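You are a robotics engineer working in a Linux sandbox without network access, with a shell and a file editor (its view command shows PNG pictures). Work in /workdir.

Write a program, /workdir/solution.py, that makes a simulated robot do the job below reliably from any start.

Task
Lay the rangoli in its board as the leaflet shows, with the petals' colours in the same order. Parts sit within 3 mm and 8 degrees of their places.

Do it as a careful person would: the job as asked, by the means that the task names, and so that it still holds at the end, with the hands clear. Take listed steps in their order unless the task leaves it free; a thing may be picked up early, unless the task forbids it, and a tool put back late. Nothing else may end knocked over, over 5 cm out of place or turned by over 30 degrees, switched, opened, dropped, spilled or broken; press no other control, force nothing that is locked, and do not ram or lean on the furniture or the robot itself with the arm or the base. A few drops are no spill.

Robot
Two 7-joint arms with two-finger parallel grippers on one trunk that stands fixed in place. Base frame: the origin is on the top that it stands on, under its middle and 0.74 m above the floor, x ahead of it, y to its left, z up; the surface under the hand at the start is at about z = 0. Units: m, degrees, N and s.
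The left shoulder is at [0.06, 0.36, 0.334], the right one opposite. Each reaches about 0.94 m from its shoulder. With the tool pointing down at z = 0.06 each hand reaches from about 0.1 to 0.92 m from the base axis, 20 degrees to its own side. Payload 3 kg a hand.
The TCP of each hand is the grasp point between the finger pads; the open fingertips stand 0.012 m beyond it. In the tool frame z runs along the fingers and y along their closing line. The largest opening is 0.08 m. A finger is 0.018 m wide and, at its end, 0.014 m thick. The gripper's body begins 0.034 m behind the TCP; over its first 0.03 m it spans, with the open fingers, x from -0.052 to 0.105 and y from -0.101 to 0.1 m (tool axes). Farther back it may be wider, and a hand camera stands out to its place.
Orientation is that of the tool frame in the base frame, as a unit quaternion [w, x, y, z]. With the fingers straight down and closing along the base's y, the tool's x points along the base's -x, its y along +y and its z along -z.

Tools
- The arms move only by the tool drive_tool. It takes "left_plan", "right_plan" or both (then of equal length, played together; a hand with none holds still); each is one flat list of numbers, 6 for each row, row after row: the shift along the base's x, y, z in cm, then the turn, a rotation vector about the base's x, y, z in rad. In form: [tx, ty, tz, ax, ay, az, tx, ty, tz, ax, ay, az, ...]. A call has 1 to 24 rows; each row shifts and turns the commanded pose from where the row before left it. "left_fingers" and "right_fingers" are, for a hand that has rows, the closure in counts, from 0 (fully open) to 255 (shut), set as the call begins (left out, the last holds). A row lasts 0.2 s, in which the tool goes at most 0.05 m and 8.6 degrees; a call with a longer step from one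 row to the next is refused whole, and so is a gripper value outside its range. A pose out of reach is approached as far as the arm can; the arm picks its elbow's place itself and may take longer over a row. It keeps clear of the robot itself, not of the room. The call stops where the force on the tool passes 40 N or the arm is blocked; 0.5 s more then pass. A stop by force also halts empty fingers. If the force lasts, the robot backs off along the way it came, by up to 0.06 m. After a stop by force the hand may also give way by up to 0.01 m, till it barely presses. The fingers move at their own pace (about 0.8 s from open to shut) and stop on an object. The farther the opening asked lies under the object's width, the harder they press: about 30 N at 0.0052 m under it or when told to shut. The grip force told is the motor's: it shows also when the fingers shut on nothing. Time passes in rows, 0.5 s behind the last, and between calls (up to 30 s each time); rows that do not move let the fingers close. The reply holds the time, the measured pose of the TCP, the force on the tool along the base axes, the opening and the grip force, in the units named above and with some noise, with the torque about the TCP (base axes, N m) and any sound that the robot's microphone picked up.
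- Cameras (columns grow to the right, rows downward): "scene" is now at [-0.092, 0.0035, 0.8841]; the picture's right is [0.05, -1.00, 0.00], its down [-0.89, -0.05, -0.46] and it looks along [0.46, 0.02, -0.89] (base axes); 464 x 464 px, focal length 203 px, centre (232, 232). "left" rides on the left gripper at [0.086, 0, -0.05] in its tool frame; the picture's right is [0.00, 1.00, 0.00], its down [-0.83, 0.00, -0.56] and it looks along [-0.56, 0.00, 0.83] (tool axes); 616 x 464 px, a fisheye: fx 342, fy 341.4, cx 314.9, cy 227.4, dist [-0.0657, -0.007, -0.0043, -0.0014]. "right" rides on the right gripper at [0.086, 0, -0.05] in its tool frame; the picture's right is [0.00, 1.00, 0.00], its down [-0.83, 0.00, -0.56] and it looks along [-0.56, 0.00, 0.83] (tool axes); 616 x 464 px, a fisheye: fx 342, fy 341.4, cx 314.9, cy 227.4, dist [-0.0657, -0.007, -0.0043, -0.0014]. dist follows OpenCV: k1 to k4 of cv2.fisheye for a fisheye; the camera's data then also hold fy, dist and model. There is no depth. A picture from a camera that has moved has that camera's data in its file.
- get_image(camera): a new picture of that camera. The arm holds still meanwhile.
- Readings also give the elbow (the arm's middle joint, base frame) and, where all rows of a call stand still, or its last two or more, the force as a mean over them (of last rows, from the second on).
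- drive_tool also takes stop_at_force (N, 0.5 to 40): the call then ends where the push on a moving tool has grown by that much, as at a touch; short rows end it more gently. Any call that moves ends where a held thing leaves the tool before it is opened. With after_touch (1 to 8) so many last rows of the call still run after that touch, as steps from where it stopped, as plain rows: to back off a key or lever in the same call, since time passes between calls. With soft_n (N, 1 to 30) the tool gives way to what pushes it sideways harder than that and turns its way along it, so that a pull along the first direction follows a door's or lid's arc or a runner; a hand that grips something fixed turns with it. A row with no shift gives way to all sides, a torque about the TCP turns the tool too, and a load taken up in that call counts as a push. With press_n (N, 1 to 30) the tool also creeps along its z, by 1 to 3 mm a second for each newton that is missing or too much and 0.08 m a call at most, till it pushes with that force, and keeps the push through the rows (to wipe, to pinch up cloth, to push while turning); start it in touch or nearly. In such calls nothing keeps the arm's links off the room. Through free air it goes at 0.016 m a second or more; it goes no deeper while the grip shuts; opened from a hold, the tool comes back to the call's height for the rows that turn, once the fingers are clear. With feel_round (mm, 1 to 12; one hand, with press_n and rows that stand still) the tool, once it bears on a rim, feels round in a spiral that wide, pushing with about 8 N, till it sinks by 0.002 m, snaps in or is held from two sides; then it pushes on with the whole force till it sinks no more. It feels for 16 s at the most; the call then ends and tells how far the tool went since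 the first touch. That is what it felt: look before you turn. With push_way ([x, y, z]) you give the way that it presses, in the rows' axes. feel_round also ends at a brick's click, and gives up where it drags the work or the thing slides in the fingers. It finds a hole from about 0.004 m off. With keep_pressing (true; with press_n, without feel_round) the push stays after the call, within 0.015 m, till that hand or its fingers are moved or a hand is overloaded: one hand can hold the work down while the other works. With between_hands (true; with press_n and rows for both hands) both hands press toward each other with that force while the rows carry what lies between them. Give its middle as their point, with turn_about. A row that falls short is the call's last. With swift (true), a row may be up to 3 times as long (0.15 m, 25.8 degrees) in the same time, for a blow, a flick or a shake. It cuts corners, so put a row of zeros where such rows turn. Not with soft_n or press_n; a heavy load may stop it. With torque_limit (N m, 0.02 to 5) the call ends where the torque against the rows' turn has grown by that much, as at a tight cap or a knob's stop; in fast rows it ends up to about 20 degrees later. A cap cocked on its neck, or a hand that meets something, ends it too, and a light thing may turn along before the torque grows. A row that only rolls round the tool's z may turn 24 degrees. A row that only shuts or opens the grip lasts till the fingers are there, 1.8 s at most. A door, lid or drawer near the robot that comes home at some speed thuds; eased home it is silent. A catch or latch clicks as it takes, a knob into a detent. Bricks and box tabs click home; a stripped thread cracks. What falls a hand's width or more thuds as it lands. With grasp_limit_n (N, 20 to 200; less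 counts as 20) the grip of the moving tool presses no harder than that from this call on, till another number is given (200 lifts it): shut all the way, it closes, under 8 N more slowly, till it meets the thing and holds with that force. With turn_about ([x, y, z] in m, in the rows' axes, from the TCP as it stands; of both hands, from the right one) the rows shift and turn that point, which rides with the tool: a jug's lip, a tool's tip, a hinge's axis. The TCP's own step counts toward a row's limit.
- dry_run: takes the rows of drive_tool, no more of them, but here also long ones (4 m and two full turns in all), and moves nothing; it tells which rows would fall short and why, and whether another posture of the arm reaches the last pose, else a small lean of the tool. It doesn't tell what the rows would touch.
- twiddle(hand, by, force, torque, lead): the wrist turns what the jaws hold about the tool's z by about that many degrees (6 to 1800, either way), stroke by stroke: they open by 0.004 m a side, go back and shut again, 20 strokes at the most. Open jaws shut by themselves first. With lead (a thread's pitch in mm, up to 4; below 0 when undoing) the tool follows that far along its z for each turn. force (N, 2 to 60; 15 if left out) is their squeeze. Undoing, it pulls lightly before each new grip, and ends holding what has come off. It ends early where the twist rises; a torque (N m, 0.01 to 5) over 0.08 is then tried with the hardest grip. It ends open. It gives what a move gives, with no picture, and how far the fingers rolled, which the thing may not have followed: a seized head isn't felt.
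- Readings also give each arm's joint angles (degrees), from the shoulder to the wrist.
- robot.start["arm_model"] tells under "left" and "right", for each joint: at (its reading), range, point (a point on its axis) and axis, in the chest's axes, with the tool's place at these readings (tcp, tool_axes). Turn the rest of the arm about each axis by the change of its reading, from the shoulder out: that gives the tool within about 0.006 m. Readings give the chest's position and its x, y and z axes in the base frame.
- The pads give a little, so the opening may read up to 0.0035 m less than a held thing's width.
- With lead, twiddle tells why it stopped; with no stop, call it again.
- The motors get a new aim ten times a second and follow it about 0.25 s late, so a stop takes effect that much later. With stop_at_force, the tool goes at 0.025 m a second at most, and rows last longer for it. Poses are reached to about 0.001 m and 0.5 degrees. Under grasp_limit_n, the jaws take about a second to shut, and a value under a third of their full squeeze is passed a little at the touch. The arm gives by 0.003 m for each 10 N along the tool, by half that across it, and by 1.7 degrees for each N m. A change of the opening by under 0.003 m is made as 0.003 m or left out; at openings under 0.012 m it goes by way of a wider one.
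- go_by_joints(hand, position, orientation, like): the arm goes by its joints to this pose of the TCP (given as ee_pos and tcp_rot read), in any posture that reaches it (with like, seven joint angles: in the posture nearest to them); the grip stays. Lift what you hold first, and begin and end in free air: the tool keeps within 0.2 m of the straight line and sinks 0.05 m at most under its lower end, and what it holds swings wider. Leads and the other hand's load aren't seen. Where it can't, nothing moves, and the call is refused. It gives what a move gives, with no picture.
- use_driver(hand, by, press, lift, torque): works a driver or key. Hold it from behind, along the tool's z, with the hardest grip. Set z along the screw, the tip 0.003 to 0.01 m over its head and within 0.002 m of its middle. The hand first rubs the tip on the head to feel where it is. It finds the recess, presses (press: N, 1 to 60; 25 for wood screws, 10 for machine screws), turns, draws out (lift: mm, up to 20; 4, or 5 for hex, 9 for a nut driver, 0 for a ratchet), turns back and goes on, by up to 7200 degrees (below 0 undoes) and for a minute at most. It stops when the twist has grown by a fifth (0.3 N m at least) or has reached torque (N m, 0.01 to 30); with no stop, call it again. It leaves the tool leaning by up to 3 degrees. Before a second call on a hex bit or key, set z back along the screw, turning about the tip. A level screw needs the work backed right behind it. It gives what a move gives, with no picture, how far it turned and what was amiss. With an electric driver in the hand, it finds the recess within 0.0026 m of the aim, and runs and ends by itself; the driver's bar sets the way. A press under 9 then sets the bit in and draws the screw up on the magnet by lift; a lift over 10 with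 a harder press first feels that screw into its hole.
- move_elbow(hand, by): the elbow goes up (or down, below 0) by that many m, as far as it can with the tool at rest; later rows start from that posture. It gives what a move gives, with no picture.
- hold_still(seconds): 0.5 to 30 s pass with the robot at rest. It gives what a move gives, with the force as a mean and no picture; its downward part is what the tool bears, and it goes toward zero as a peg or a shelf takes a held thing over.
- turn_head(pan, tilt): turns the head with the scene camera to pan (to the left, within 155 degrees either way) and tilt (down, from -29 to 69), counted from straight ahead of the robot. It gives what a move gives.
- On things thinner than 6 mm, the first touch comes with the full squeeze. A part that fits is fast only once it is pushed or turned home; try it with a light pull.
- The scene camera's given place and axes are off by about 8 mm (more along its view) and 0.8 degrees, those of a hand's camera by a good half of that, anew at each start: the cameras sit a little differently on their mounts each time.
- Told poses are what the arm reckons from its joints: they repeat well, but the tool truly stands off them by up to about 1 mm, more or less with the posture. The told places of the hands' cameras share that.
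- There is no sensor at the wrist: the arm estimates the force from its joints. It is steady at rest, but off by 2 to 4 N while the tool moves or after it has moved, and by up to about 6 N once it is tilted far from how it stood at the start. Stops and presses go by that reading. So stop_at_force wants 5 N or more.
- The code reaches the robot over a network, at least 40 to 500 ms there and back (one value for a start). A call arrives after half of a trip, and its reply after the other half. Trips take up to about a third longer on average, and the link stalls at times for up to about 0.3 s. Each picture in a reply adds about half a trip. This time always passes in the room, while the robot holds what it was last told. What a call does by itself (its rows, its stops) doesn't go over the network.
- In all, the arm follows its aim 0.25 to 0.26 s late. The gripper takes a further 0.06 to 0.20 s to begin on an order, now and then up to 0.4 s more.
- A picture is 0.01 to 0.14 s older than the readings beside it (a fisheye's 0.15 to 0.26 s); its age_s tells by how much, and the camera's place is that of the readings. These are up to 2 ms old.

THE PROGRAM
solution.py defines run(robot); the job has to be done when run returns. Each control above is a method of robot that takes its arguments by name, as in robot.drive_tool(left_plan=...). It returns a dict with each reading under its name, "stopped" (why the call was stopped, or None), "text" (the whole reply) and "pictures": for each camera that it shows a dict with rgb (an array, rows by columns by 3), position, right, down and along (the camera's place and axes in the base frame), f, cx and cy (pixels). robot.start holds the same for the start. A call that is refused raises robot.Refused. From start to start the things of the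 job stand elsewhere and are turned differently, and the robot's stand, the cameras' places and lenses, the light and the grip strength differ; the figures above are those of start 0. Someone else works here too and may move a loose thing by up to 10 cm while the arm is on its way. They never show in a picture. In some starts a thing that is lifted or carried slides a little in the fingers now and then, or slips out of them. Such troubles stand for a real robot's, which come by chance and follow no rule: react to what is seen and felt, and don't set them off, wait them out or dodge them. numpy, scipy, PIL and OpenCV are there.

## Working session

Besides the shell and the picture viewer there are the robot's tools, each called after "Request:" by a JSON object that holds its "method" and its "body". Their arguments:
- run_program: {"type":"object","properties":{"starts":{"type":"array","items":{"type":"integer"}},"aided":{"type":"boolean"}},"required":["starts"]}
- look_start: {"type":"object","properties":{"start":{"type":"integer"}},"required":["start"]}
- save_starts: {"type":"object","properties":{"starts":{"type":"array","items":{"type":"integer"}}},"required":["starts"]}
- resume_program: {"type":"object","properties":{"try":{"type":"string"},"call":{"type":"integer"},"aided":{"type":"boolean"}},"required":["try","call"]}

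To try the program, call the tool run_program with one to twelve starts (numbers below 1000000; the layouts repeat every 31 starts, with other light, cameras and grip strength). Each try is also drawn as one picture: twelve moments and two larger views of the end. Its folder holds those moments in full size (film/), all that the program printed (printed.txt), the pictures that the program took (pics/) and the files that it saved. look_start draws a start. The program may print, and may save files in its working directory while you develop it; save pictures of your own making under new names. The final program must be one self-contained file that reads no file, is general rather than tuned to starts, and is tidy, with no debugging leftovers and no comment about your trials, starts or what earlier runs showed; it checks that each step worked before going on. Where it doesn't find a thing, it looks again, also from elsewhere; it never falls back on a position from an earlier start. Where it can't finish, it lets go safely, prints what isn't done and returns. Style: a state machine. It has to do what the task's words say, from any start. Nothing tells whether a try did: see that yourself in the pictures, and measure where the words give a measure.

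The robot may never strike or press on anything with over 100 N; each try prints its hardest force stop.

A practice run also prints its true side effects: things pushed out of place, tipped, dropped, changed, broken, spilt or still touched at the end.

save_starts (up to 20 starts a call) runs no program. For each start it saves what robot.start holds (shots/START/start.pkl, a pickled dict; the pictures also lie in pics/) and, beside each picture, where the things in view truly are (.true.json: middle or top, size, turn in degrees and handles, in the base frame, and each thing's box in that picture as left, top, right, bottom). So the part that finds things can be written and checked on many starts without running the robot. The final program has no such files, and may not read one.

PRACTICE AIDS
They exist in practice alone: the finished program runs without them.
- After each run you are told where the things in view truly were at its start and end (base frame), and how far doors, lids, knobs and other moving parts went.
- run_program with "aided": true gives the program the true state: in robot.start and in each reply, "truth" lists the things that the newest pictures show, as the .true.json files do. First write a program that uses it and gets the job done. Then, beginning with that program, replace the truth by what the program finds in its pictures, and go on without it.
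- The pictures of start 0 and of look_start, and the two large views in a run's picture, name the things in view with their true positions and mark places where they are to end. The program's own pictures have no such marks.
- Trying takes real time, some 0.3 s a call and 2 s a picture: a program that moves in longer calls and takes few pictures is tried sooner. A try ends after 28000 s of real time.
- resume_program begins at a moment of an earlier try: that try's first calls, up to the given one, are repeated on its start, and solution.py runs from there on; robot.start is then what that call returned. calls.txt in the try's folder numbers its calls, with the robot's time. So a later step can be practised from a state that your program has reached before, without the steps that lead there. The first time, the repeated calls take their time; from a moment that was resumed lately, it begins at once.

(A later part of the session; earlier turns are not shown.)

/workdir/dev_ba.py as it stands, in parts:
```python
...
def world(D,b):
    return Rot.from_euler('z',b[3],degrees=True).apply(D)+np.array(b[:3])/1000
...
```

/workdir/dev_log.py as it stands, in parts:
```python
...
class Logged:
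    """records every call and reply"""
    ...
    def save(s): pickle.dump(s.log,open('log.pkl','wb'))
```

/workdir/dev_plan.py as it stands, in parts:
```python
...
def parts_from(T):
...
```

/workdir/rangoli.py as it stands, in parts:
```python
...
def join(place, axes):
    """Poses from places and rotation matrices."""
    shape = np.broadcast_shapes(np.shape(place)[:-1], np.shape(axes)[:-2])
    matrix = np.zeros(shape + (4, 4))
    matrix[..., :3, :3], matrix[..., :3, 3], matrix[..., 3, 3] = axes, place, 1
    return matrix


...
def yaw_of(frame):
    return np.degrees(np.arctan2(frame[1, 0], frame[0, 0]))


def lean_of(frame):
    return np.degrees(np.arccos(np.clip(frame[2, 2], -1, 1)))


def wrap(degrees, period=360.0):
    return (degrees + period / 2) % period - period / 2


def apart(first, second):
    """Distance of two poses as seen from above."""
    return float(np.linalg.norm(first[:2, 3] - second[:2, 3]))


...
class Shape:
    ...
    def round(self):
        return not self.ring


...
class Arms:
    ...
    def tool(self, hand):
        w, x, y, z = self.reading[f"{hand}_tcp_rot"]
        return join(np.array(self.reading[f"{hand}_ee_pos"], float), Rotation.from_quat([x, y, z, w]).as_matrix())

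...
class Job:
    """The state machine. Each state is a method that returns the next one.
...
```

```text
    pink large petal [0.102 0.191] right [0.18 0.12] tilt 15 cost 3.1 [ 78.  27.   7. 133.  -1.   5. -12.] 1 1 zmax 0.10
15 LLLLLLRRRRRLLrR 12.7
    white tea light [ 0.284 -0.573] right [ 0.2  -0.04] tilt 15 cost 4.1 [ -35.    4.   -8.  162.   -2.   29. -184.] 1 1 zmax 0.10
    yellow small petal [ 0.292 -0.648] right slot tilt 0 cost 6.0 [ -51.    8.   -1.  160.    0.   12. -139.] 1 1 zmax 0.10
    green small petal [ 0.129 -0.627] right slot tilt 0 cost 8.1 [-107.   19.   40.  149.  144.  -20.  -86.] 1 3 zmax 0.10
    yellow small petal [ 0.373 -0.464] right slot tilt 15 cost 8.5 [ 76.  37. -74. 159.  51.  36.  98.] 4 3 zmax 0.10
    green small petal [ 0.267 -0.459] right slot tilt 15 cost 12.5 [ -94.   15.   39.  162. -142.   -9. -130.] 1 1 zmax 0.12
    blue large petal [0.314 0.143] left slot tilt 15 cost 5.3 [ 47.   5.  -6. 160. -11.  30. -13.] 1 3 zmax 0.10
16 RrLRRRRRRRLLLRL 36.2
    white tea light [ 0.388 -0.505] right slot tilt 0 cost 5.2 [-23.   6.  -0. 163.   0.  11. -46.] 1 3 zmax 0.11
    green small petal [ 0.287 -0.534] right slot tilt 15 cost 6.3 [ 61.  29. -80. 164.  48.  37. -54.] 2 2 zmax 0.10
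    yellow small petal [ 0.285 -0.461] right slot tilt 0 cost 8.8 [-49.  13.  32. 154. 154. -16. -12.] 1 1 zmax 0.10
    green small petal [ 0.14  -0.529] right slot tilt 15 cost 9.6 [ -74.   16.  -18.  157. -146.  -24.    0.] 1 1 zmax 0.10
    green small petal [ 0.596 -0.544] right [ 0.5 -0.6] tilt 0 cost 4.7 [ -52.   33.   31.  122.  -31.   33. -194.] 2 1 zmax 0.10
    green small petal [ 0.5 -0.6] right slot tilt 0 cost 5.8 [ -29.   21.    1.  136.   -0.   23. -156.] 1 1 zmax 0.10
    yellow small petal [ 0.149 -0.263] left [ 0.18 -0.12] tilt 28 cost 8.9 [ 56.  37.  23. 127.  -0.  -6. -30.] 1 1 zmax 0.10
    pink large petal [0.101 0.008] right [0.2 0. ] tilt 15 cost 3.2 [  61.   11.   16.  152.   15.   29. -150.] 1 1 zmax 0.10
17 RRRRRRrRlLLLLLLrR 17.8
    white tea light [ 0.529 -0.648] right [0.4 0. ] tilt 0 cost 1.5 [-32.  27.   0. 127.  -0.  27. -15.] 1 2 zmax 0.10
    green small petal [ 0.336 -0.524] right slot tilt 15 cost 6.1 [ -7.   3. -19. 164.  59.  19.  42.] 1 1 zmax 0.10
    yellow small petal [ 0.282 -0.516] right slot tilt 0 cost 8.5 [-66.  18.  39. 149. 146. -20. -90.] 1 1 zmax 0.10
    green small petal [ 0.227 -0.566] right slot tilt 15 cost 12.5 [ -65.   19.   -5.  148. -145.  -25.   24.] 1 4 zmax 0.10
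    yellow small petal [ 0.104 -0.569] right [ 0.34 -0.58] tilt 30 cost 6.3 [-57.   1. -20. 167.  -1.  42.  -1.] 1 1 zmax 0.10
    yellow small petal [ 0.34 -0.58] right slot tilt 0 cost 6.1 [ -37.    7.   -1.  162.    1.   11. -188.] 1 1 zmax 0.10
    blue large petal [0.123 0.166] right [0.24 0.06] tilt 0 cost 1.0 [ 81.  24.   1. 132.  -1.  24. -52.] 1 1 zmax 0.10
    orange large petal [0.14  0.008] right [0.2 0. ] tilt 0 cost 3.9 [ 79.   9.  -1. 159.   1.  12. -79.] 1 1 zmax 0.10
18 RrLRRRRRrRRRLLrLrL 23.9
    green small petal [ 0.348 -0.431] right slot tilt 0 cost 5.6 [ 87.  30. -78. 166.  77.  30.  52.] 1 2 zmax 0.10
    green small petal [ 0.251 -0.45 ] right slot tilt 15 cost 7.8 [ -39.   16.   -9.  156. -145.  -23.   11.] 1 1 zmax 0.10
    orange large petal [ 0.151 -0.06 ] left [ 0.18 -0.1 ] tilt 0 cost 3.3 [ 76.  13.   1. 152.  -1.  15. -63.] 1 1 zmax 0.10
19 RRRLLLRRRRRLRlL 17.6
    green small petal [ 0.089 -0.191] left slot tilt 15 cost 5.2 [ 70.  26.  12. 135. -33.   6.  24.] 1 1 zmax 0.10
    pink large petal [0.562 0.271] left [0.5 0.3] tilt 0 cost 2.1 [ 12.  21.  -1. 137.   1.  22.  20.] 1 1 zmax 0.10
20 LRRRLLLLLRRRRlL 16.9
    white tea light [ 0.221 -0.533] right slot tilt 0 cost 6.7 [ -24.   12.  -31.  155. -156.  -16.   14.] 1 1 zmax 0.11
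    green small petal [ 0.37  -0.425] right slot tilt 0 cost 5.1 [ 77.  18. -71. 165.  62.  20.  48.] 1 1 zmax 0.10
    green small petal [ 0.295 -0.534] right slot tilt 0 cost 5.2 [  -5.   20.  -40.  147. -143.  -21.  -36.] 1 3 zmax 0.10
21 LRRLRRRRRLLR 10.6
    pink large petal [0.269 0.442] left [0.4  0.46] tilt 45 cost 6.7 [-11.   8.  -2. 160. -18.  56.  -6.] 1 1 zmax 0.10
    pink large petal [0.4  0.46] left slot tilt 0 cost 6.3 [-16.   5.  -1. 165.   1.  10. -26.] 1 1 zmax 0.10
22 RRRRRLLLLLLLlL 18.5
    red lamp dish [ 0.072 -0.536] right slot tilt 15 cost 8.8 [-78.  16.  12. 157. 150. -23.  -4.] 1 1 zmax 0.10
    white tea light [ 0.303 -0.458] right [ 0.22 -0.04] tilt 0 cost 5.7 [   6.   17.  -37.  151. -146.  -18. -162.] 1 1 zmax 0.10
    green small petal [ 0.361 -0.498] right slot tilt 15 cost 7.4 [-25.   4.  -0. 161.  33.  25.  30.] 1 1 zmax 0.10
    green small petal [ 0.261 -0.584] right slot tilt 15 cost 9.0 [ 13.  16. -37. 157. 124.  -4. -66.] 1 1 zmax 0.10
    yellow small petal [ 0.468 -0.46 ] right [ 0.3  -0.02] tilt 0 cost 1.6 [-14.  14.   0. 150.  -0.  16. -12.] 1 1 zmax 0.10
    orange large petal [0.304 0.24 ] left slot tilt 0 cost 5.0 [  58.   17.  -40.  151. -145.  -19. -164.] 1 1 zmax 0.11
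    blue large petal [0.259 0.147] left slot tilt 0 cost 5.1 [  78.   19.  -40.  148. -144.  -21.  -34.] 1 1 zmax 0.12
    pink large petal [ 0.098 -0.038] left [ 0.2  -0.04] tilt 15 cost 3.7 [  35.   15.   42.  154.   17.   17. -112.] 2 1 zmax 0.10
23 RrLRRRRRrLLLLLLlL 33.4
    yellow small petal [ 0.292 -0.452] right slot tilt 0 cost 6.1 [   4.   14.  -33.  154. -153.  -16.   -4.] 1 1 zmax 0.10
    blue large petal [0.225 0.404] left [0.42 0.34] tilt 15 cost 7.7 [   6.   20.  -35.  155. -151.  -26.  -22.] 1 1 zmax 0.10
24 LRRLLLRRRRRRlL 17.4
    blue large petal [0.153 0.74 ] left slot tilt 15 cost 7.8 [-82.  11.   5. 149.   6.  34.  11.] 1 1 zmax 0.10
    orange large petal [0.289 0.506] left slot tilt 15 cost 8.4 [ 67.  31. -86. 166.  69.  48.  -6.] 2 2 zmax 0.10
    orange large petal [0.22  0.487] left slot tilt 15 cost 10.5 [ -43.   18.  -13.  152. -154.  -26. -176.] 1 2 zmax 0.11
    pink large petal [0.408 0.482] left [0.42 0.04] tilt 0 cost 1.6 [-16.   9.  -2. 159.   1.  12. -32.] 1 1 zmax 0.10
25 RRRRRRRRLLLLLlR 17.1
    green small petal [ 0.312 -0.51 ] right slot tilt 0 cost 5.7 [  -1.   20.  -40.  146. -143.  -22.   48.] 1 1 zmax 0.10
    yellow small petal [ 0.611 -0.377] right slot tilt 15 cost 6.8 [  -5.   29.    0.  119.   12.   45. -154.] 2 3 zmax 0.10
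    pink large petal [0.26  0.382] right slot tilt 0 cost 7.1 [  54.   68.   36.   59.  -37.   63. -114.] 2 5 zmax 0.10
26 RRRRRRRRRRRLR 14.9
    blue large petal [0.175 0.28 ] right [0.28 0.2 ] tilt 15 cost 3.9 [ 68.  34.  11. 120.   0.  13. -25.] 1 1 zmax 0.10
27 RRRLLRRRRRRLrR 14.1
    red lamp dish [ 0.186 -0.469] right slot tilt 15 cost 7.5 [ -35.   15.   16.  158.  150.  -23. -180.] 1 1 zmax 0.10
    yellow small petal [ 0.29  -0.457] right slot tilt 0 cost 6.2 [   3.   14.  -33.  153. -153.  -17. -156.] 1 1 zmax 0.10
    pink large petal [0.603 0.208] left [0.46 0.26] tilt 0 cost 4.4 [ 15.  27.  -0. 125.   0.  27. -15.] 2 1 zmax 0.10
    blue large petal [0.077 0.117] right [0.18 0.1 ] tilt 0 cost 5.2 [ 36.  29.  47. 138. -47.  29. -86.] 1 2 zmax 0.10
28 RRRRLLLRRRLLlLrR 14.9
    green small petal [ 0.331 -0.478] right slot tilt 0 cost 6.2 [   7.   20.  -40.  146. -143.  -22.   96.] 1 1 zmax 0.10
29 RRRRLLLRRRRLLR 13.6
    yellow small petal [ 0.31  -0.521] right slot tilt 0 cost 6.1 [  -4.   21.  -39.  145. -144.  -22.   46.] 1 1 zmax 0.10
    green small petal [ 0.529 -0.357] right [ 0.44 -0.42] tilt 0 cost 5.0 [ 33.  21. -27. 141.  26.  22. 106.] 2 1 zmax 0.10
    green small petal [ 0.218 -0.501] right [ 0.38 -0.52] tilt 45 cost 7.0 [-57.   8.   1. 161.  23.  55.   6.] 1 1 zmax 0.10
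    orange large petal [0.194 0.274] right [0.28 0.2 ] tilt 0 cost 3.4 [ 74.  39.   3. 103.  -3.  38. -91.] 1 1 zmax 0.10
30 RLRRRRrRrRRRRRLrR 23.0
```

```bash
cd /workdir && cp solution.py dev_old_aided.py && cat > dev_run.py <<'E'
import sys,time,contextlib,traceback,pickle
sys.path.insert(0,'/workdir')
import rangoli
from rangoli import *
from dev_plan import parts_from
from dev_log import Logged
np.set_printoptions(precision=3,suppress=True,linewidth=200)
def things(R):
    T=R.truth
    return (T['things'] if isinstance(T,dict) else T) or []
def nearest(R,part,frame):
    c=[p for p in parts_from(things(R)) if (p.shape,p.colour)==(part.shape,part.colour)]
    return min(c,key=lambda p:apart(p.frame,frame)) if c else None
def diff(p,frame,shape):
    return '%s %s'%(((frame-p.frame)[:3,3]*1000).round(1), '' if shape.round else round(wrap(yaw_of(frame)-yaw_of(p.frame)),1)) if p else 'none'
def traced(job,R):
    state=job.stand_back; t0=time.time()
    while state:
        name=state.__name__; R.tag=name; e=job.errand; n=len(R.log)-1
        if name=='approach': print(f'[{n}] {time.time()-t0:.0f}s',e.part,e.part.frame[:2,3],e.hand,'->',e.slot or e.goal[:2,3],'tilt',round(180-lean_of(e.pick.tool)),e.pick_joints.round())
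        elif name not in('grasp','bring','align','lower','release','check','choose'): print(f'[{n}] {time.time()-t0:.0f}s',name)
        if name=='lower': nominal=e.pick.grip
        try: nxt=state()
        except (GiveUp,R.Refused) as t:
            print('GIVING UP',t); nxt=None if state==job.finish else job.finish
        if name=='calibrate':
            print('     mounts',[(m[:3,3]*1000).round(1) for m,_ in job.cameras.values()],'board',job.world.board[:2,3])
        if name=='survey': print('     mug',job.world.mug,'bare',job.bare.sum(),'parts',len(job.world.parts))
        if R.truth:
            if name=='approach' and nxt==job.grasp: print('     seen-true',diff(nearest(R,e.part,e.part.frame),e.part.frame,e.part.shape))
            if name=='align' and job.held:
                f=job.arms.tool(job.hand)@np.linalg.inv(job.held.on_part); print('     held-true',diff(nearest(R,e.part,f),f,e.part.shape),'lean %.1f'%lean_of(f),'target-nominal',((job.target@np.linalg.inv(job.held.on_part)-e.goal)[:3,3]*1000).round(1) if job.target is not None else '')
        if name=='lower': print('     down',((job.arms.tool(job.hand)-job.target)[:3,3]*1000).round(1),job.arms.reading[job.hand+'_contact_force'])
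        state=nxt
    print('clock',job.arms.reading['clock'],'calls',len(R.log),'setbacks',job.setbacks,f'{time.time()-t0:.0f}s')
def run(robot):
    R=Logged(robot)
    with open('out.txt','w',buffering=1) as f, contextlib.redirect_stdout(f):
        try: traced(Job(R),R)
        except BaseException: traceback.print_exc(file=f)
        finally: R.save()
    print(''.join(open('out.txt').readlines()[-2:]))
E
cat > solution.py <<'E'
import sys; sys.path.insert(0,'/workdir')
from dev_run import run
E
df -h /workdir | tail -1; du -sh runs
```

```text
/dev/vda        252G  2.0G   80G   3% /
413M	runs
```

Request:
{"method": "run_program", "body": {"starts": [0,4,18], "aided": true}}

```text
start 0: the program ran to its end; ended at 555 s after 284 calls; force stops 0; side effects: none; picture: runs/012_start0/film.png
truly, at the start (base frame, m): rangoli board middle [0.365, -0.065, 0.012], turned -95.0 degrees; small yellow petal middle [0.438, -0.357, 0.01], turned -117.0 degrees; small green petal middle [0.156, -0.155, 0.01], turned -101.0 degrees; small yellow petal middle [0.432, -0.264, 0.01], turned 160.0 degrees; small green petal middle [0.337, -0.263, 0.01], turned 175.0 degrees; small yellow petal middle [0.617, -0.347, 0.01], turned -23.0 degrees; small green petal middle [0.36, -0.323, 0.01], turned 167.0 degrees; large pink petal middle [0.198, 0.229, 0.01], turned -11.0 degrees; large orange petal middle [0.602, 0.323, 0.01], turned -125.0 degrees; large blue petal middle [0.337, 0.205, 0.01], turned -101.0 degrees; large pink petal middle [0.29, 0.356, 0.01], turned 23.0 degrees; large orange petal middle [0.487, 0.345, 0.01], turned -119.0 degrees; large blue petal middle [0.465, 0.236, 0.01], turned -86.0 degrees; lamp dish middle [0.344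, -0.405, 0.01], turned -164.0 degrees; tea light middle [0.511, -0.306, 0.017], turned -152.0 degrees; leaflet middle [0.659, 0.032, 0.133], turned -89.0 degrees
truly, at the end (base frame, m): rangoli board middle [0.365, -0.065, 0.012], turned -95.0 degrees; small yellow petal middle [0.359, -0.123, 0.027], turned -94.0 degrees; small green petal middle [0.414, -0.099, 0.027], turned -34.0 degrees; small yellow petal middle [0.317, -0.032, 0.027], turned 145.0 degrees; small green petal middle [0.311, -0.09, 0.027], turned -155.0 degrees; small yellow petal middle [0.419, -0.039, 0.027], turned 25.0 degrees; small green petal middle [0.37, -0.006, 0.027], turned 84.0 degrees; large pink petal middle [0.41, -0.161, 0.027], turned -65.0 degrees; large orange petal middle [0.259, -0.056, 0.027], turned 175.0 degrees; large blue petal middle [0.425, 0.022, 0.027], turned 54.0 degrees; large pink petal middle [0.32, 0.031, 0.027], turned 116.0 degrees; large orange petal middle [0.47, -0.074, 0.027], turned -5.0 degrees; large blue petal middle [0.305, -0.152, 0.027], turned -125.0 degrees; lamp dish middle [0.364, -0.064, 0.027], turned 7.0 degrees; tea light middle [0.364, -0.064, 0.048], turned -113.0 degrees; blue mould cover middle [0.285, -1.07, 0.011], turned -90.0 degrees
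The rangoli is laid
clock 554.5 calls 285 setbacks 1 517s

start 4: the program ran to its end; ended at 585 s after 313 calls; force stops 0; side effects: none; picture: runs/012_start4/film.png
truly, at the start (base frame, m): rangoli board middle [0.324, -0.114, 0.012], turned -89.0 degrees; small yellow petal middle [0.327, -0.374, 0.01], turned -133.0 degrees; small green petal middle [0.473, -0.467, 0.01], turned 128.0 degrees; small yellow petal middle [0.237, -0.435, 0.01], turned -9.0 degrees; small green petal middle [0.135, -0.484, 0.01], turned -97.0 degrees; small yellow petal middle [0.363, -0.313, 0.01], turned -160.0 degrees; small green petal middle [0.417, -0.403, 0.01], turned 32.0 degrees; large pink petal middle [0.356, 0.105, 0.01], turned -40.0 degrees; large orange petal middle [0.269, 0.169, 0.01], turned 121.0 degrees; large blue petal middle [0.161, 0.148, 0.01], turned 50.0 degrees; large pink petal middle [0.464, 0.319, 0.01], turned 161.0 degrees; large orange petal middle [0.244, 0.281, 0.01], turned -149.0 degrees; large blue petal middle [0.545, 0.2, 0.01], turned -34.0 degrees; lamp dish middle [0.46, -0.334, 0.01], turned -99.0 degrees; tea light middle [0.123, -0.25, 0.017], turned -113.0 degrees; leaflet middle [0.626, -0.137, 0.133], turned -90.0 degrees
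truly, at the end (base frame, m): rangoli board middle [0.324, -0.114, 0.012], turned -89.0 degrees; small yellow petal middle [0.327, -0.374, 0.01], turned -133.0 degrees; small green petal middle [0.473, -0.467, 0.01], turned 128.0 degrees; small yellow petal middle [0.237, -0.435, 0.01], turned -9.0 degrees; small green petal middle [0.135, -0.484, 0.01], turned -97.0 degrees; small yellow petal middle [0.363, -0.313, 0.01], turned -160.0 degrees; small green petal middle [0.417, -0.403, 0.01], turned 32.0 degrees; large pink petal middle [0.356, 0.105, 0.01], turned -40.0 degrees; large orange petal middle [0.269, 0.169, 0.01], turned 121.0 degrees; large blue petal middle [0.161, 0.148, 0.01], turned 50.0 degrees; large pink petal middle [0.464, 0.319, 0.01], turned 161.0 degrees; large orange petal middle [0.244, 0.281, 0.01], turned -149.0 degrees; large blue petal middle [0.545, 0.2, 0.01], turned -34.0 degrees; lamp dish middle [0.324, -0.113, 0.027], turned -89.0 degrees; tea light middle [0.123, -0.25, 0.017], turned -113.0 degrees
Not laid: white tea light in the middle, green small petal at 0 degrees, yellow small petal at 60 degrees, green small petal at 120 degrees, yellow small petal at 180 degrees, green small petal at -120 degrees, yellow small petal at -60 degrees, orange large petal at 30 degrees, blue large petal at 90 degrees, pink large petal at 150 degrees, orange large petal at -150 degrees, blue large petal at -90 degrees, pink large petal at -30 degrees
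clock 585.2 calls 314 setbacks 41 646s

start 18: the program ran to its end; ended at 712 s after 425 calls; force stops 0; side effects: none; picture: runs/012_start18/film.png
truly, at the start (base frame, m): rangoli board middle [0.326, -0.22, 0.012], turned 90.0 degrees; small yellow petal middle [0.104, -0.569, 0.01], turned 105.0 degrees; small green petal middle [0.336, -0.524, 0.01], turned -126.0 degrees; small yellow petal middle [0.282, -0.516, 0.01], turned 94.0 degrees; small green petal middle [0.227, -0.566, 0.01], turned -128.0 degrees; small yellow petal middle [0.435, -0.534, 0.01], turned -86.0 degrees; small green petal middle [0.404, -0.415, 0.01], turned -35.0 degrees; large pink petal middle [0.542, 0.155, 0.01], turned -65.0 degrees; large orange petal middle [0.14, 0.008, 0.01], turned 66.0 degrees; large blue petal middle [0.123, 0.166, 0.01], turned 135.0 degrees; large pink petal middle [0.302, 0.057, 0.01], turned 129.0 degrees; large orange petal middle [0.47, 0.097, 0.01], turned 92.0 degrees; large blue petal middle [0.504, 0.0, 0.01], turned -18.0 degrees; lamp dish middle [0.567, -0.571, 0.01], turned 144.0 degrees; tea light middle [0.529, -0.648, 0.017], turned 3.0 degrees; leaflet middle [0.67, -0.205, 0.133], turned -94.0 degrees
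truly, at the end (base frame, m): rangoli board middle [0.326, -0.22, 0.012], turned 90.0 degrees; small yellow petal middle [0.325, -0.279, 0.027], turned -91.0 degrees; small green petal middle [0.327, -0.161, 0.027], turned 89.0 degrees; small yellow petal middle [0.276, -0.191, 0.027], turned 150.0 degrees; small green petal middle [0.275, -0.249, 0.027], turned -149.0 degrees; small yellow petal middle [0.377, -0.191, 0.027], turned 29.0 degrees; small green petal middle [0.377, -0.25, 0.027], turned -30.0 degrees; large pink petal middle [0.378, -0.313, 0.027], turned -60.0 degrees; large orange petal middle [0.221, -0.22, 0.027], turned -180.0 degrees; large blue petal middle [0.273, -0.312, 0.027], turned -121.0 degrees; large pink petal middle [0.274, -0.129, 0.027], turned 120.0 degrees; large orange petal middle [0.432, -0.221, 0.027], turned -1.0 degrees; large blue petal middle [0.379, -0.129, 0.027], turned 59.0 degrees; lamp dish middle [0.326, -0.22, 0.027], turned -175.0 degrees; tea light middle [0.326, -0.221, 0.048], turned 58.0 degrees
The rangoli is laid
clock 712.3 calls 426 setbacks 9 683s
```

```bash
cd /workdir && cat runs/012_start0/out.txt | cut -c1-200; echo; head -c 6000 runs/012_start4/out.txt | cut -c1-330
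```

```text
[0] 0s stand_back
[5] 6s find_board
[6] 7s calibrate
     mounts [array([-0.5,  1.8, -6.4]), array([ 0.4, -1.3, -1.9])] board [ 0.365 -0.066]
[23] 37s read_leaflet
The leaflet's petals, anticlockwise: green, yellow, green, yellow, green, yellow, orange, blue, pink, orange, blue, pink
[25] 41s survey
To be laid: white tea light, yellow small petal, red lamp dish, green small petal, yellow small petal, yellow small petal, green small petal, green small petal, orange large petal, orange large petal,
     mug [0.674 0.488 0.081] bare 264 parts 14
[55] 102s red lamp dish [ 0.343 -0.407] left -> red lamp dish in the middle tilt 15 [  71.   63.   -1.   63.   -3.   40. -168.]
     seen-true [-0.4 -0.1 -0. ] 
     held-true [ 0.5 -0.5  0.7]  lean 0.1 target-nominal [0.2 0.8 0.3]
     down [-0.3  0.3  0.6] [-2.2, -1.4, -0.1]
Laid: the red lamp dish in the middle
[69] 131s white tea light [ 0.511 -0.305] right -> white tea light in the middle tilt 0 [  8.  16.  -1. 146.   1.  19. -40.]
     seen-true [-0.1 -0.1  0. ] 
     held-true [-0.5  0.4 -0.1]  lean 2.0 target-nominal [-1.2  1.3 -0.1]
     down [-0.1 -0.1  0.4] [0.0, -0.2, 2.4]
Laid: the white tea light in the middle
[86] 160s yellow small petal [ 0.617 -0.347] right -> yellow small petal at 60 degrees tilt 0 [  3.  27.  -2. 126.   2.  27.  23.]
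     seen-true [-0.5 -0.3  0. ] 0.9
     held-true [-2.2 -0.8  1.3] 0.2 lean 0.2 target-nominal [-0.3 -0.5  0.1]
   STOPPED drive_tool stopped in row 11 (right hand): the force on the tool changed by as much as was asked; the commanded pose now lies on the row's line, as far along as the tool got
     down [ 0.4 -0.3  1. ] [-1.2, -1.9, 1.2]
Laid: the yellow small petal at 60 degrees
[102] 185s yellow small petal [ 0.431 -0.265] right -> yellow small petal at 180 degrees tilt 0 [ 16.   9.  -2. 158.   1.  13.  32.]
     seen-true [-0.1 -0.3  0. ] 0.9
     held-true [-1.7  0.6  1.8] 0.2 lean 0.2 target-nominal [-0.2  0.4  0.2]
     down [-0.   0.5  1.7] [-0.7, -2.9, 3.2]
Laid: the yellow small petal at 180 degrees
[117] 208s yellow small petal [ 0.438 -0.358] right -> yellow small petal at -60 degrees tilt 0 [  3.   9.  -2. 159.   1.  12. -64.]
     seen-true [-0.1 -0.4  0. ] 0.7
   posture off by 10 [ 31.   3.   7. 159.  -1.  18. -46.] [20.8, 2.8, 17.3, 158.9, -2.5, 18.5, -45.1]
     held-true [-1.  -1.4  0.3] -0.5 lean 0.2 target-nominal [-0.5 -0.2 -0. ]
     down [-0.4  0.2  1. ] [-0.7, -1.5, 2.9]
Laid: the yellow small petal at -60 degrees
[131] 233s green small petal [ 0.155 -0.157] left -> green small petal at 0 degrees tilt 0 [ 79.  23.   0. 133.  -0.  24. -20.]
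     seen-true [-0.2  0.5  0. ] 0.2
     held-true [-0.9  1.   1.4] -0.5 lean 0.0 target-nominal [-0.2  0.8  0.3]
   STOPPED drive_tool stopped in row 11 (left hand): the force on the tool changed by as much as was asked; the commanded pose now lies on the row's line, as far along as the tool got
     down [-0.1  0.3  0.9] [-1.1, -0.3, -0.5]
Laid: the green small petal at 0 degrees
[149] 265s green small petal [ 0.337 -0.264] left -> green small petal at -120 degrees tilt 0 [66. 44. -0. 94.  0. 42. 62.]
     seen-true [0.4 0.1 0. ] 0.9
     held-true [-1.  -0.2  1.1] 0.5 lean 0.3 target-nominal [-0.5  0.8  0.2]
     down [-0.1  0.   0.8] [-1.7, 0.9, 2.4]
Laid: the green small petal at -120 degrees
[163] 291s green small petal [ 0.36  -0.324] left -> green small petal at 120 degrees tilt 0 [66. 56.  0. 72. -0. 53. 53.]
     seen-true [ 0.1 -0.1  0. ] 0.8
     held-true [0.5 0.3 1.4] 0.6 lean 1.0 target-nominal [0.5 0.9 0.2]
   STOPPED drive_tool stopped in row 11 (left hand): the force on the tool changed by as much as was asked; the commanded pose now lies on the row's line, as far along as the tool got
     down [-0.1 -0.2  0.8] [-0.9, 1.2, 0.0]
Laid: the green small petal at 120 degrees
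[178] 317s blue large petal [0.464 0.236] left -> blue large petal at -90 degrees tilt 0 [ 16.  12.  -0. 152.   0.  16. -70.]
     seen-true [ 0.2  0.2 -0. ] 0.1
     held-true [0.8 0.3 1.2] 0.5 lean 0.2 target-nominal [0.  1.2 0.3]
     down [ 0.8 -0.3  0.6] [-0.3, -0.6, 1.8]
Laid: the blue large petal at -90 degrees
[193] 345s orange large petal [0.602 0.323] left -> orange large petal at -150 degrees tilt 0 [  2.  27.  -0. 126.   0.  27.  56.]
     seen-true [-0.5 -0.1  0. ] -0.2
     held-true [-0.9  0.4  1.1] 0.4 lean 1.2 target-nominal [-0.2  1.4  0.3]
   STOPPED drive_tool stopped in row 11 (left hand): the force on the tool changed by as much as was asked; the commanded pose now lies on the row's line, as far along as the tool got
The orange large petal has caught on something
     down [-0.3 -0.6 64.3] [-1.0, 1.3, 0.3]
     held-true [-0.7  0.3  1.6] -0.1 lean 0.6 target-nominal [-0.3  1.2  0.2]
     down [-0.8  0.1  1.1] [-1.8, 2.2, 2.4]
Laid: the orange large petal at -150 degrees
[216] 390s orange large petal [0.486 0.344] left -> orange large petal at 30 degrees tilt 0 [   1.   14.   -0.  150.    0.   16. -118.]
     seen-true [-0.1 -0.5 -0. ] 0.3
     held-true [-1.2  0.   0.8] -0.6 lean 0.3 target-nominal [-0.6  0.3 -0. ]
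     down [ 0.  -0.1  1. ] [0.2, 0.8, 3.5]
Laid: the orange large petal at 30 degrees
[231] 419s blue large petal [0.336 0.204] right -> blue large petal at 90 degrees tilt 0 [ 64.  37.  -0. 107.   0.  36. -16.]
     seen-true [-0.4 -0.7  0. ] 0.7
     held-true [-0.6 -0.7  0.7] 0.7 lean 0.7 target-nominal [ 0.2 -0.1  0.3]
     down [0.4 0.6 1.1] [-0.4, -1.4, 2.5]
Laid: the blue large petal at 90 degrees
[248] 453s pink large petal [0.197 0.228] right -> pink large petal at -30 degrees tilt 0 [ 77.  32.   0. 115.  -0.  33. -91.]
     seen-true [-0.1 -1.   0. ] -0.1
     held-true [-0.6 -0.6 -0.1] 0.9 lean 0.5 target-nominal [-0.6 -0.6  0. ]
     down [0.2 0.2 0.3] [-0.1, -0.3, -1.7]
Laid: the pink large petal at -30 degrees
[262] 475s pink large petal [0.289 0.356] right -> pink large petal at 150 degrees tilt 0 [71. 55.  3. 74. -3. 52. 52.]
     seen-true [-0.2  0.   0. ] -0.2
     held-true [-0.  -1.5  0.6] 0.2 lean 0.2 target-nominal [ 0.3 -0.3  0.1]
     down [0.2 0.  0.7] [0.4, 0.4, -0.2]
Laid: the pink large petal at 150 degrees
[276] 502s inspect
[282] 514s finish
The rangoli is laid
clock 554.5 calls 285 setbacks 1 517s

[0] 0s stand_back
[5] 6s find_board
[6] 7s calibrate
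     mounts [array([ 3.4,  0.2, -4.2]), array([-3.3, -0. , -5.4])] board [ 0.324 -0.114]
[23] 34s read_leaflet
The leaflet's petals, anticlockwise: green, yellow, green, yellow, green, yellow, orange, blue, pink, orange, blue, pink
[25] 37s survey
To be laid: pink large petal, green small petal, yellow small petal, yellow small petal, white tea light, yellow small petal, red lamp dish, green small petal, green small petal, blue large petal, blue large petal, pink large petal, orange large petal, orange large petal
     mug [0.625 0.434 0.081] bare 194 parts 14
[53] 89s red lamp dish [ 0.461 -0.334] left -> red lamp dish in the middle tilt 15 [ 58.  59.   3.  70.   0.  36. -10.]
     seen-true [1.  0.6 0. ] 
     held-true [ 0.2 -0.1  1.4]  lean 0.2 target-nominal [0.3 1.  0.2]
     down [0.2 0.1 0.8] [-0.7, -0.6, 1.8]
Laid: the red lamp dish in the middle
[68] 112s white tea light [ 0.122 -0.251] left -> [0.212 0.063] tilt 28 [ 64.  34.  17. 130.  -0.  -9. -20.]
The white tea light is not where it was
[70] 116s search
[72] 124s white tea light [ 0.123 -0.249] left -> [0.212 0.063] tilt 28 [ 74.  32.   8. 132.   1. -12. -10.]
The white tea light is not where it was
[75] 130s search
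[78] 138s white tea light [ 0.123 -0.25 ] left -> [0.212 0.063] tilt 28 [ 61.  34.  20. 130.  -1.  -9. -24.]
The white tea light is not where it was
[81] 143s search
[84] 150s white tea light [ 0.123 -0.25 ] left -> [0.212 0.063] tilt 28 [ 62.  34.  20. 130.  -0.  -9. -24.]
The white tea light is not where it was
[87] 156s search
[90] 164s white tea light [ 0.123 -0.25 ] left -> [0.212 0.063] tilt 28 [ 74.  32.   9. 132.   0. -12. -10.]
The white tea light is not where it was
[93] 169s search
[96] 176s white tea light [ 0.123 -0.25 ] left -> [0.212 0.063] tilt 28 [ 61.  34.  20. 130.   1.  -9. -25.]
The white tea light is not where it was
[99] 182s search
[102] 189s white tea light [ 0.123 -0.25 ] left -> [0.212 0.063] tilt 28 [ 62.  34.  19. 130.   0.  -9. -24.]
The white tea light is not where it was
[105] 194s search
[108] 201s white tea light [ 0.123 -0.25 ] left -> [0.212 0.063] tilt 28 [ 61.  34.  21. 130.   0.  -9. -25.]
The white tea light is not where it was
[111] 206s search
[114] 213s white tea light [ 0.123 -0.25 ] left -> [0.212 0.063] tilt 28 [ 74.  32.   9. 132.   0. -12. -10.]
The white tea light is not where it was
[117] 219s search
[120] 227s white tea light [ 0.123 -0.25 ] left -> [0.212 0.063] tilt 28 [ 74.  32.   9. 132.   0. -12. -10.]
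The white tea light is not where it was
[123] 232s search
[126] 240s white tea light [ 0.123 -0.25 ] left -> [0.212 0.063] tilt 28 [ 62.  34.  19. 130.   0.  -9. -24.]
The white tea light is not where it was
[129] 246s search
[132] 254s white tea light [ 0.123 -0.25 ] left -> [0.212 0.063] tilt 28 [ 74.  32.   9. 132.   0. -12. -10.]
The white tea light is not where it was
[135] 260s search
[138] 268s white tea light [ 0.123 -0.249] left -> [0.212 0.063] tilt 28 [ 74.  32.   9. 132.   0. -12. -10.]
The white tea light is not where it was
[141] 273s search
[144] 281s white tea light [ 0.123 -0.25 ] left -> [0.212 0.063] tilt 28 [ 74.  32.   9. 132.   0. -12. -10.]
The white tea light is not where it was
[147] 287s search
[150] 295s white tea light [ 0.123 -0.25 ] left -> [0.212 0.063] tilt 28 [ 74.  32.   9. 132.   0. -12. -10.]
The white tea light is not where it was
[153] 300s search
[156] 307s white tea light [ 0.123 -0.25 ] left -> [0.212 0.063] tilt 28 [ 61.  34.  20. 130.   0.  -9. -25.]
The white tea light is not where it was
[159] 313s search
[162] 320s white tea light [ 0.123 -0.25 ] left -> [0.212 0.063] tilt 28 [ 61.  34.  20. 130.   0.  -9. -25.]
The white tea light is not where it was
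[165] 325s search
[168] 334s white tea light [ 0.123 -0.25 ] left -> [0.212 0.063] tilt 28 [ 74.  32.   9. 132.   0. -12. -10.]
The white tea light is not where it was
[171] 340s search
[174] 347s white tea light [ 0.123 -0.249] left -> [0.212 0.063] tilt 28 [ 74.  32.   9. 132.   0. -12. -10.]
The white tea light is not where it was
[177] 354s search
[180] 362s white tea light [ 0.123 -0.25 ] left -> [0.212 0.063] tilt 28 [ 61.  34.  20. 130.   1.  -9. -25.]
The white tea light is not where it was
[183] 367s search
[186] 376s white tea light [ 0.123 -0.25 ] left -> [0.212 0.063] tilt 28 [ 74.  32.   9. 132.   0. -12. -10.]
The white tea light is not where it was
[189] 382s search
[192] 391s white tea light [ 0.123 -0.25 ] left -> [0.212 0.063] tilt 28 [ 74.  32.   9. 132.   0. -12. -10.]
The white tea light is not where it was
[195] 396s search
[198] 404s white tea light [ 0.123 -0.25 ] left -> [0.212 0.063] tilt 28 [ 61.  34.  20. 130.  -0.  -9. -24.]
The white tea light is not where it was
[201] 410s search
[204] 417s white tea light [ 0.123 -0.25 ] left -> [0.212 0.063] tilt 28 [ 61.  34.  20. 130.   1.  -9. -25.]
The white tea light is not where it was
[207] 422s search
[210] 430s white tea light [ 0.123 -0.249] left -> [0.212 0.063] tilt 28 [ 72.  32.  10. 132.  -1. -11. -12.]
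The white tea light is not where it was
[213] 436s search
[216] 443s white tea light [ 0.123 -0.249] left -> [0.212 0.063] tilt 28 [ 74.  32.   9. 132.   0. -12. -10.]
The white tea light is not where it was
[219] 449s search
[222] 456s white tea light [ 0.123 -0.25 ] left -> [0.212 0.063] tilt 28 [ 61.  34.  20. 130.   0.  -9. -25.]
The white tea light is not where it was
[225] 461s search
[228] 469s white tea light [ 0.123 -0.25 ] left -> [0.212 0.063] tilt 28 [ 74.  32.   9. 132.   0. -12. -10.]
The white tea light is not where it was
[231] 474s search
[234] 482s white tea light [ 0.123 -0.25 ] left -> [0.212 0.063] tilt 28 [ 61.  34.  20. 130.   0.  -9. -25.]
The white tea light is not where it was
[237] 488s search
[240] 496s white tea light [ 0.123 -0.25 ] left -> [0.212 0.063] tilt 28 [ 74.  32.   9. 132.   0. -12. -10.]
The white tea light is not where it was
[243] 502s search
[246] 509s white tea light [ 0.123 -0.25 ] left -> 
```

```bash
cd /workdir && cat runs/012_start18/out.txt | grep -v 'Laid:' | cut -c1-260
```

```text
[0] 0s stand_back
[5] 7s find_board
[6] 8s calibrate
   posture off by 18 [  8.   2.  22. 147.  -5.  56.  -4.] [26.0, 1.7, 4.4, 146.8, -4.0, 56.3, -4.4]
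     mounts [array([ 1. , -2.2, -6.5]), array([ 4.2, -0. ,  2.4])] board [ 0.326 -0.22 ]
[23] 36s read_leaflet
   posture off by 9 [  2.  -2.  -1. 152.  -9.  10.  14.] [10.7, -1.8, -9.4, 151.5, -10.8, 10.5, 15.2]
The leaflet's petals, anticlockwise: green, yellow, green, yellow, green, yellow, orange, blue, pink, orange, blue, pink
[25] 39s survey
To be laid: red lamp dish, white tea light, green small petal, green small petal, green small petal, yellow small petal, yellow small petal, orange large petal, blue large petal, pink large petal, blue large petal, orange large petal, yellow small petal, pink 
     mug [0.676 0.286 0.081] bare 240 parts 14
[53] 95s red lamp dish [ 0.566 -0.571] right -> red lamp dish in the middle tilt 15 [-16.  31.  -6. 115.  -1.  49. -13.]
     seen-true [-0.  -0.4 -0. ] 
     held-true [-1.1 -0.4  1.6]  lean 0.6 target-nominal [ 0.1 -0.1 -0.1]
     down [0.1 0.1 1.3] [-0.8, -0.1, 5.6]
[70] 120s white tea light [ 0.528 -0.649] right -> [ 0.385 -0.01 ] tilt 0 [-31.  27.  -0. 127.   0.  27. -15.]
     seen-true [-0.7 -0.3  0. ] 
     held-true [-0.1  0.2  0. ]  lean 2.2 target-nominal [0. 0. 0.]
     down [ 0.1 -0.   0.3] [0.9, -0.5, 2.0]
The white tea light has been set aside for a better grip
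[85] 148s white tea light [ 0.385 -0.011] left -> white tea light in the middle tilt 0 [ 48.  20.   0. 138.  -0.  22. -40.]
     seen-true [-0.2 -0.2  0. ] 
     held-true [-0.3  0.   0.7]  lean 1.8 target-nominal [0.5 0.5 0.1]
     down [ 0.1 -0.7  1.5] [-0.8, 1.1, 4.4]
[102] 175s yellow small petal [ 0.434 -0.534] right -> yellow small petal at 60 degrees tilt 0 [ -23.   12.   -1.  154.    1.   15. -118.]
     seen-true [-0.7  0.1  0. ] -0.5
   posture off by 12 [  40.   -1.  -12.  164.   -1.   17. -181.] [28.0, -0.9, 0.1, 164.3, 1.2, 16.6, -182.5]
     held-true [ 0.3 -0.   1.4] 0.9 lean 1.0 target-nominal [ 0.2 -0.2  0.3]
   STOPPED drive_tool stopped in row 11 (right hand): the force on the tool changed by as much as was asked; the commanded pose now lies on the row's line, as far along as the tool got
     down [ 0.2 -0.1  1.4] [-0.2, -1.1, 0.2]
[119] 199s green small petal [ 0.403 -0.416] right -> green small petal at 0 degrees tilt 15 [  -5.    7.   -5.  157.   13.   31. -168.]
     seen-true [-1.  -0.1  0. ] -0.2
   posture off by 14 [  22.   -1.   -4.  161.   21.   32. -151.] [7.6, -1.2, 10.1, 161.0, 21.8, 32.1, -151.4]
     held-true [-0.  -0.4  0.9] -0.7 lean 0.4 target-nominal [ 0.2 -0.5 -0.1]
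     down [0.2 0.  0.8] [0.5, -1.5, 2.4]
[133] 218s green small petal [ 0.335 -0.524] right -> green small petal at 120 degrees tilt 15 [-13.   3. -14. 164.  58.  18.  42.]
     seen-true [-0.4 -0.1 -0. ] -0.4
     held-true [-0.5 -0.6 -0.7] -0.0 lean 0.6 target-nominal [-0.3 -0.2 -0.2]
   STOPPED drive_tool stopped in row 11 (right hand): the force on the tool changed by as much as was asked; the commanded pose now lies on the row's line, as far along as the tool got
     down [ 0.2 -0.2  0.2] [0.7, 0.8, 2.3]
[148] 245s yellow small petal [ 0.281 -0.515] right -> yellow small petal at 180 degrees tilt 0 [-66.  18.  40. 150. 145. -20. -88.]
     seen-true [ 0.2 -0.1  0. ] -0.7
     held-true [-2.   1.5  2. ] -0.5 lean 0.2 target-nominal [ 0.2  0.1 -0.1]
   STOPPED drive_tool stopped in row 11 (right hand): the force on the tool changed by as much as was asked; the commanded pose now lies on the row's line, as far along as the tool got
     down [0.  0.2 1.8] [0.1, 0.2, 2.5]
[164] 270s green small petal [ 0.227 -0.565] right -> green small petal at -120 degrees tilt 15 [ -65.   19.   -5.  148. -145.  -25.   24.]
     seen-true [-0.3  0.4  0. ] 0.0
   REFUSED go_by_joints right [ 0.291 -0.247  0.1  ] [  52.   -2.  -16.  163.  153.   -5. -146.] it found no way there; nothing moved
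     held-true [-1.2 -1.   1. ] -2.2 lean 1.2 target-nominal [-0.  -0.  -0.1]
     down [-0.  -0.3  1.4] [0.1, 0.1, 5.0]
[183] 307s yellow small petal [ 0.104 -0.569] right -> [ 0.325 -0.59 ] tilt 30 [-55.   1. -22. 167.  -1.  42.  -1.]
   posture off by 15 [ -1.  -1. -20. 165.  79.  18. -74.] [14.3, -1.2, -35.2, 165.0, 78.3, 17.8, -74.3]
     seen-true [-0.2 -0.7  0. ] -0.8
     held-true [-0.8  0.5  1.1] -0.3 lean 0.8 target-nominal [ 0.  0. -0.]
     down [ 0.2 -0.7  1.3] [-0.7, 0.6, 6.6]
The yellow small petal has been set aside for a better grip
[198] 328s yellow small petal [ 0.327 -0.591] right -> yellow small petal at -60 degrees tilt 0 [ -40.    6.   -1.  163.    0.   11. -192.]
     seen-true [-0.7 -0.6  0. ] 0.6
   REFUSED go_by_joints right [ 0.325 -0.275  0.1  ] [-30.  17.  57. 149. 146. -26. -32.] it found no way there; nothing moved
   REFUSED go_by_joints right [ 0.325 -0.275  0.1  ] [-30.  17.  57. 149. 146. -26. -32.] it found no way there; nothing moved
   REFUSED go_by_joints right [ 0.406 -0.4    0.089] [-34.  14.  44. 152. 111. -17. -73.] it found no way there; nothing moved
     held-true [-0.1  1.7  1.2] 1.3 lean 0.7 target-nominal [ 0.6  0.1 -0. ]
   STOPPED drive_tool stopped in row 11 (right hand): the force on the tool changed by as much as was asked; the commanded pose now lies on the row's line, as far along as the tool got
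The yellow small petal has caught on something
     down [-1.  -0.1 64. ] [0.0, -0.4, 0.2]
     held-true [-0.3  0.4  2.5] 2.3 lean 4.0 target-nominal [ 0.5  0.1 -0.1]
   STOPPED drive_tool stopped in row 11 (right hand): the force on the tool changed by as much as was asked; the commanded pose now lies on the row's line, as far along as the tool got
     down [-0.2 -1.   3.6] [2.5, -0.1, 2.8]
   posture off by 9 [ 51.  -1. -38. 155.  23.  46.  24.] [42.7, -0.8, -29.5, 155.1, 22.8, 46.6, 24.8]
The yellow small petal at -60 degrees is not seen to lie right
[232] 389s yellow small petal [ 0.325 -0.282] left -> yellow small petal at -60 degrees tilt 5 [ 64.  41.   4.  97.   2.  39. -28.]
     seen-true [-1.  -1.3  3.5] -1.5
     held-true [-0.3  2.   2.2] -1.0 lean 1.5 target-nominal [ 0.3  0.6 -0.1]
   STOPPED drive_tool stopped in row 11 (left hand): the force on the tool changed by as much as was asked; the commanded pose now lies on the row's line, as far along as the tool got
The yellow small petal has caught on something
     down [-0.   2.1 63.6] [-1.0, -0.5, -0.6]
     held-true [-0.4  1.1  3. ] -1.9 lean 5.0 target-nominal [ 0.3  0.6 -0.1]
   STOPPED drive_tool stopped in row 11 (left hand): the force on the tool changed by as much as was asked; the commanded pose now lies on the row's line, as far along as the tool got
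     down [ 0.3 -0.6  3.7] [0.0, 0.5, 1.7]
   posture off by 15 [ 51.  -1. -38. 155.  23.  46.  24.] [36.2, -0.7, -23.1, 155.3, 23.4, 46.5, 24.3]
The yellow small petal at -60 degrees is not seen to lie right
[265] 443s yellow small petal [ 0.324 -0.281] left -> yellow small petal at -60 degrees tilt 4 [ 66.  41.   1.  98.   1.  38. -24.]
     seen-true [-0.3 -1.8  3.2] -0.5
     held-true [-0.4  1.8  1.2] 1.8 lean 1.0 target-nominal [0.3 0.3 0.1]
   STOPPED drive_tool stopped in row 11 (left hand): the force on the tool changed by as much as was asked; the commanded pose now lies on the row's line, as far along as the tool got
The yellow small petal has caught on something
     down [-1.4  1.6 64.7] [0.6, -0.4, 0.2]
     held-true [-0.2  1.4  2.4] 1.0 lean 2.0 target-nominal [0.4 0.  0.2]
   STOPPED drive_tool stopped in row 10 (left hand): the force on the tool changed by as much as was asked; the commanded pose now lies on the row's line, as far along as the tool got
     down [ 0.  -0.1  4.2] [-0.2, 1.6, 2.5]
[289] 479s blue large petal [ 0.504 -0.   ] left -> blue large petal at 90 degrees tilt 0 [  41.   28.   -1.  124.    1.   28. -160.]
     seen-true [-0.5 -0.  -0. ] -0.6
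     held-true [ 0.  -0.5  3.3] 0.1 lean 4.0 target-nominal [0.2 0.7 0.1]
     down [0.1 0.2 1.5] [0.0, 1.1, 4.4]
[303] 504s pink large petal [0.302 0.058] left -> pink large petal at 150 degrees tilt 0 [ 51.  10.   1. 156.  -0.  14.   0.]
     seen-true [-0.   0.1  0. ] -0.4
     held-true [ 0.2 -0.3  0.3] 0.3 lean 0.7 target-nominal [-0.2  0.5 -0.1]
     down [-0.1 -0.   0.7] [-0.8, -0.3, 2.3]
[317] 523s orange large petal [0.471 0.097] left -> orange large petal at 30 degrees tilt 0 [ 33.  20.   1. 138.  -1.  22. -55.]
     seen-true [0. 0. 0.] 0.1
     held-true [-0.4  0.6  1.2] 0.2 lean 1.0 target-nominal [0.2 0.4 0.2]
     down [ 0.2 -0.2  0.8] [-1.1, 0.3, 4.6]
[331] 543s pink large petal [0.542 0.155] left -> pink large petal at -30 degrees tilt 0 [ 22.  23.   0. 133.  -0.  24. -43.]
     seen-true [-0.1  0.4 -0. ] -0.6
     held-true [-0.8  1.3  0.9] 0.1 lean 0.2 target-nominal [0.4 0.6 1. ]
     down [ 0.  -0.2  1. ] [-1.2, 0.6, 3.7]
[346] 567s blue large petal [0.122 0.166] right -> [0.285 0.07 ] tilt 0 [ 82.  24.   1. 132.  -1.  24. -52.]
     seen-true [-0.6 -0.7 -0. ] -0.1
     held-true [-1.1 -0.4  0.2] 0.7 lean 0.2 target-nominal [0. 0. 0.]
     down [ 0.4 -0.   0.8] [1.3, 0.6, 3.1]
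The blue large petal has been set aside for a better grip
[363] 589s blue large petal [0.286 0.07 ] left -> blue large petal at -90 degrees tilt 0 [   4.   12.   42.  158.  -33.   15. -194.]
     seen-true [-0.1  0.2 -0. ] 0.1
     held-true [-0.   1.   1.4] 0.0 lean 0.8 target-nominal [0.6 0.2 0. ]
     down [-0.2  0.   0.9] [-1.0, -1.2, 2.9]
[383] 619s orange large petal [0.139 0.008] right -> [0.205 0.01 ] tilt 0 [ 78.   9.   0. 160.  -0.  12. -78.]
     seen-true [-0.2 -1.  -0. ] -0.0
     held-true [ 0.1 -1.   1.1] -2.4 lean 0.9 target-nominal [0. 0. 0.]
   STOPPED drive_tool stopped in row 11 (right hand): the force on the tool changed by as much as was asked; the commanded pose now lies on the row's line, as far along as the tool got
     down [ 0.4 -0.1  1. ] [0.0, 0.1, 2.7]
The orange large petal has been set aside for a better grip
[401] 644s orange large petal [0.205 0.01 ] left -> orange large petal at -150 degrees tilt 0 [ 69.   9.  -0. 158.   0.  13. -44.]
     seen-true [0. 0. 0.] -0.4
     held-true [-0.2  0.2  0.6] -0.2 lean 0.5 target-nominal [-0.1 -0.1  0. ]
     down [ 0.1 -0.4  1.8] [-1.0, 2.5, 6.2]
[418] 670s inspect
[423] 680s finish
The rangoli is laid
clock 712.3 calls 426 setbacks 9 683s
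```

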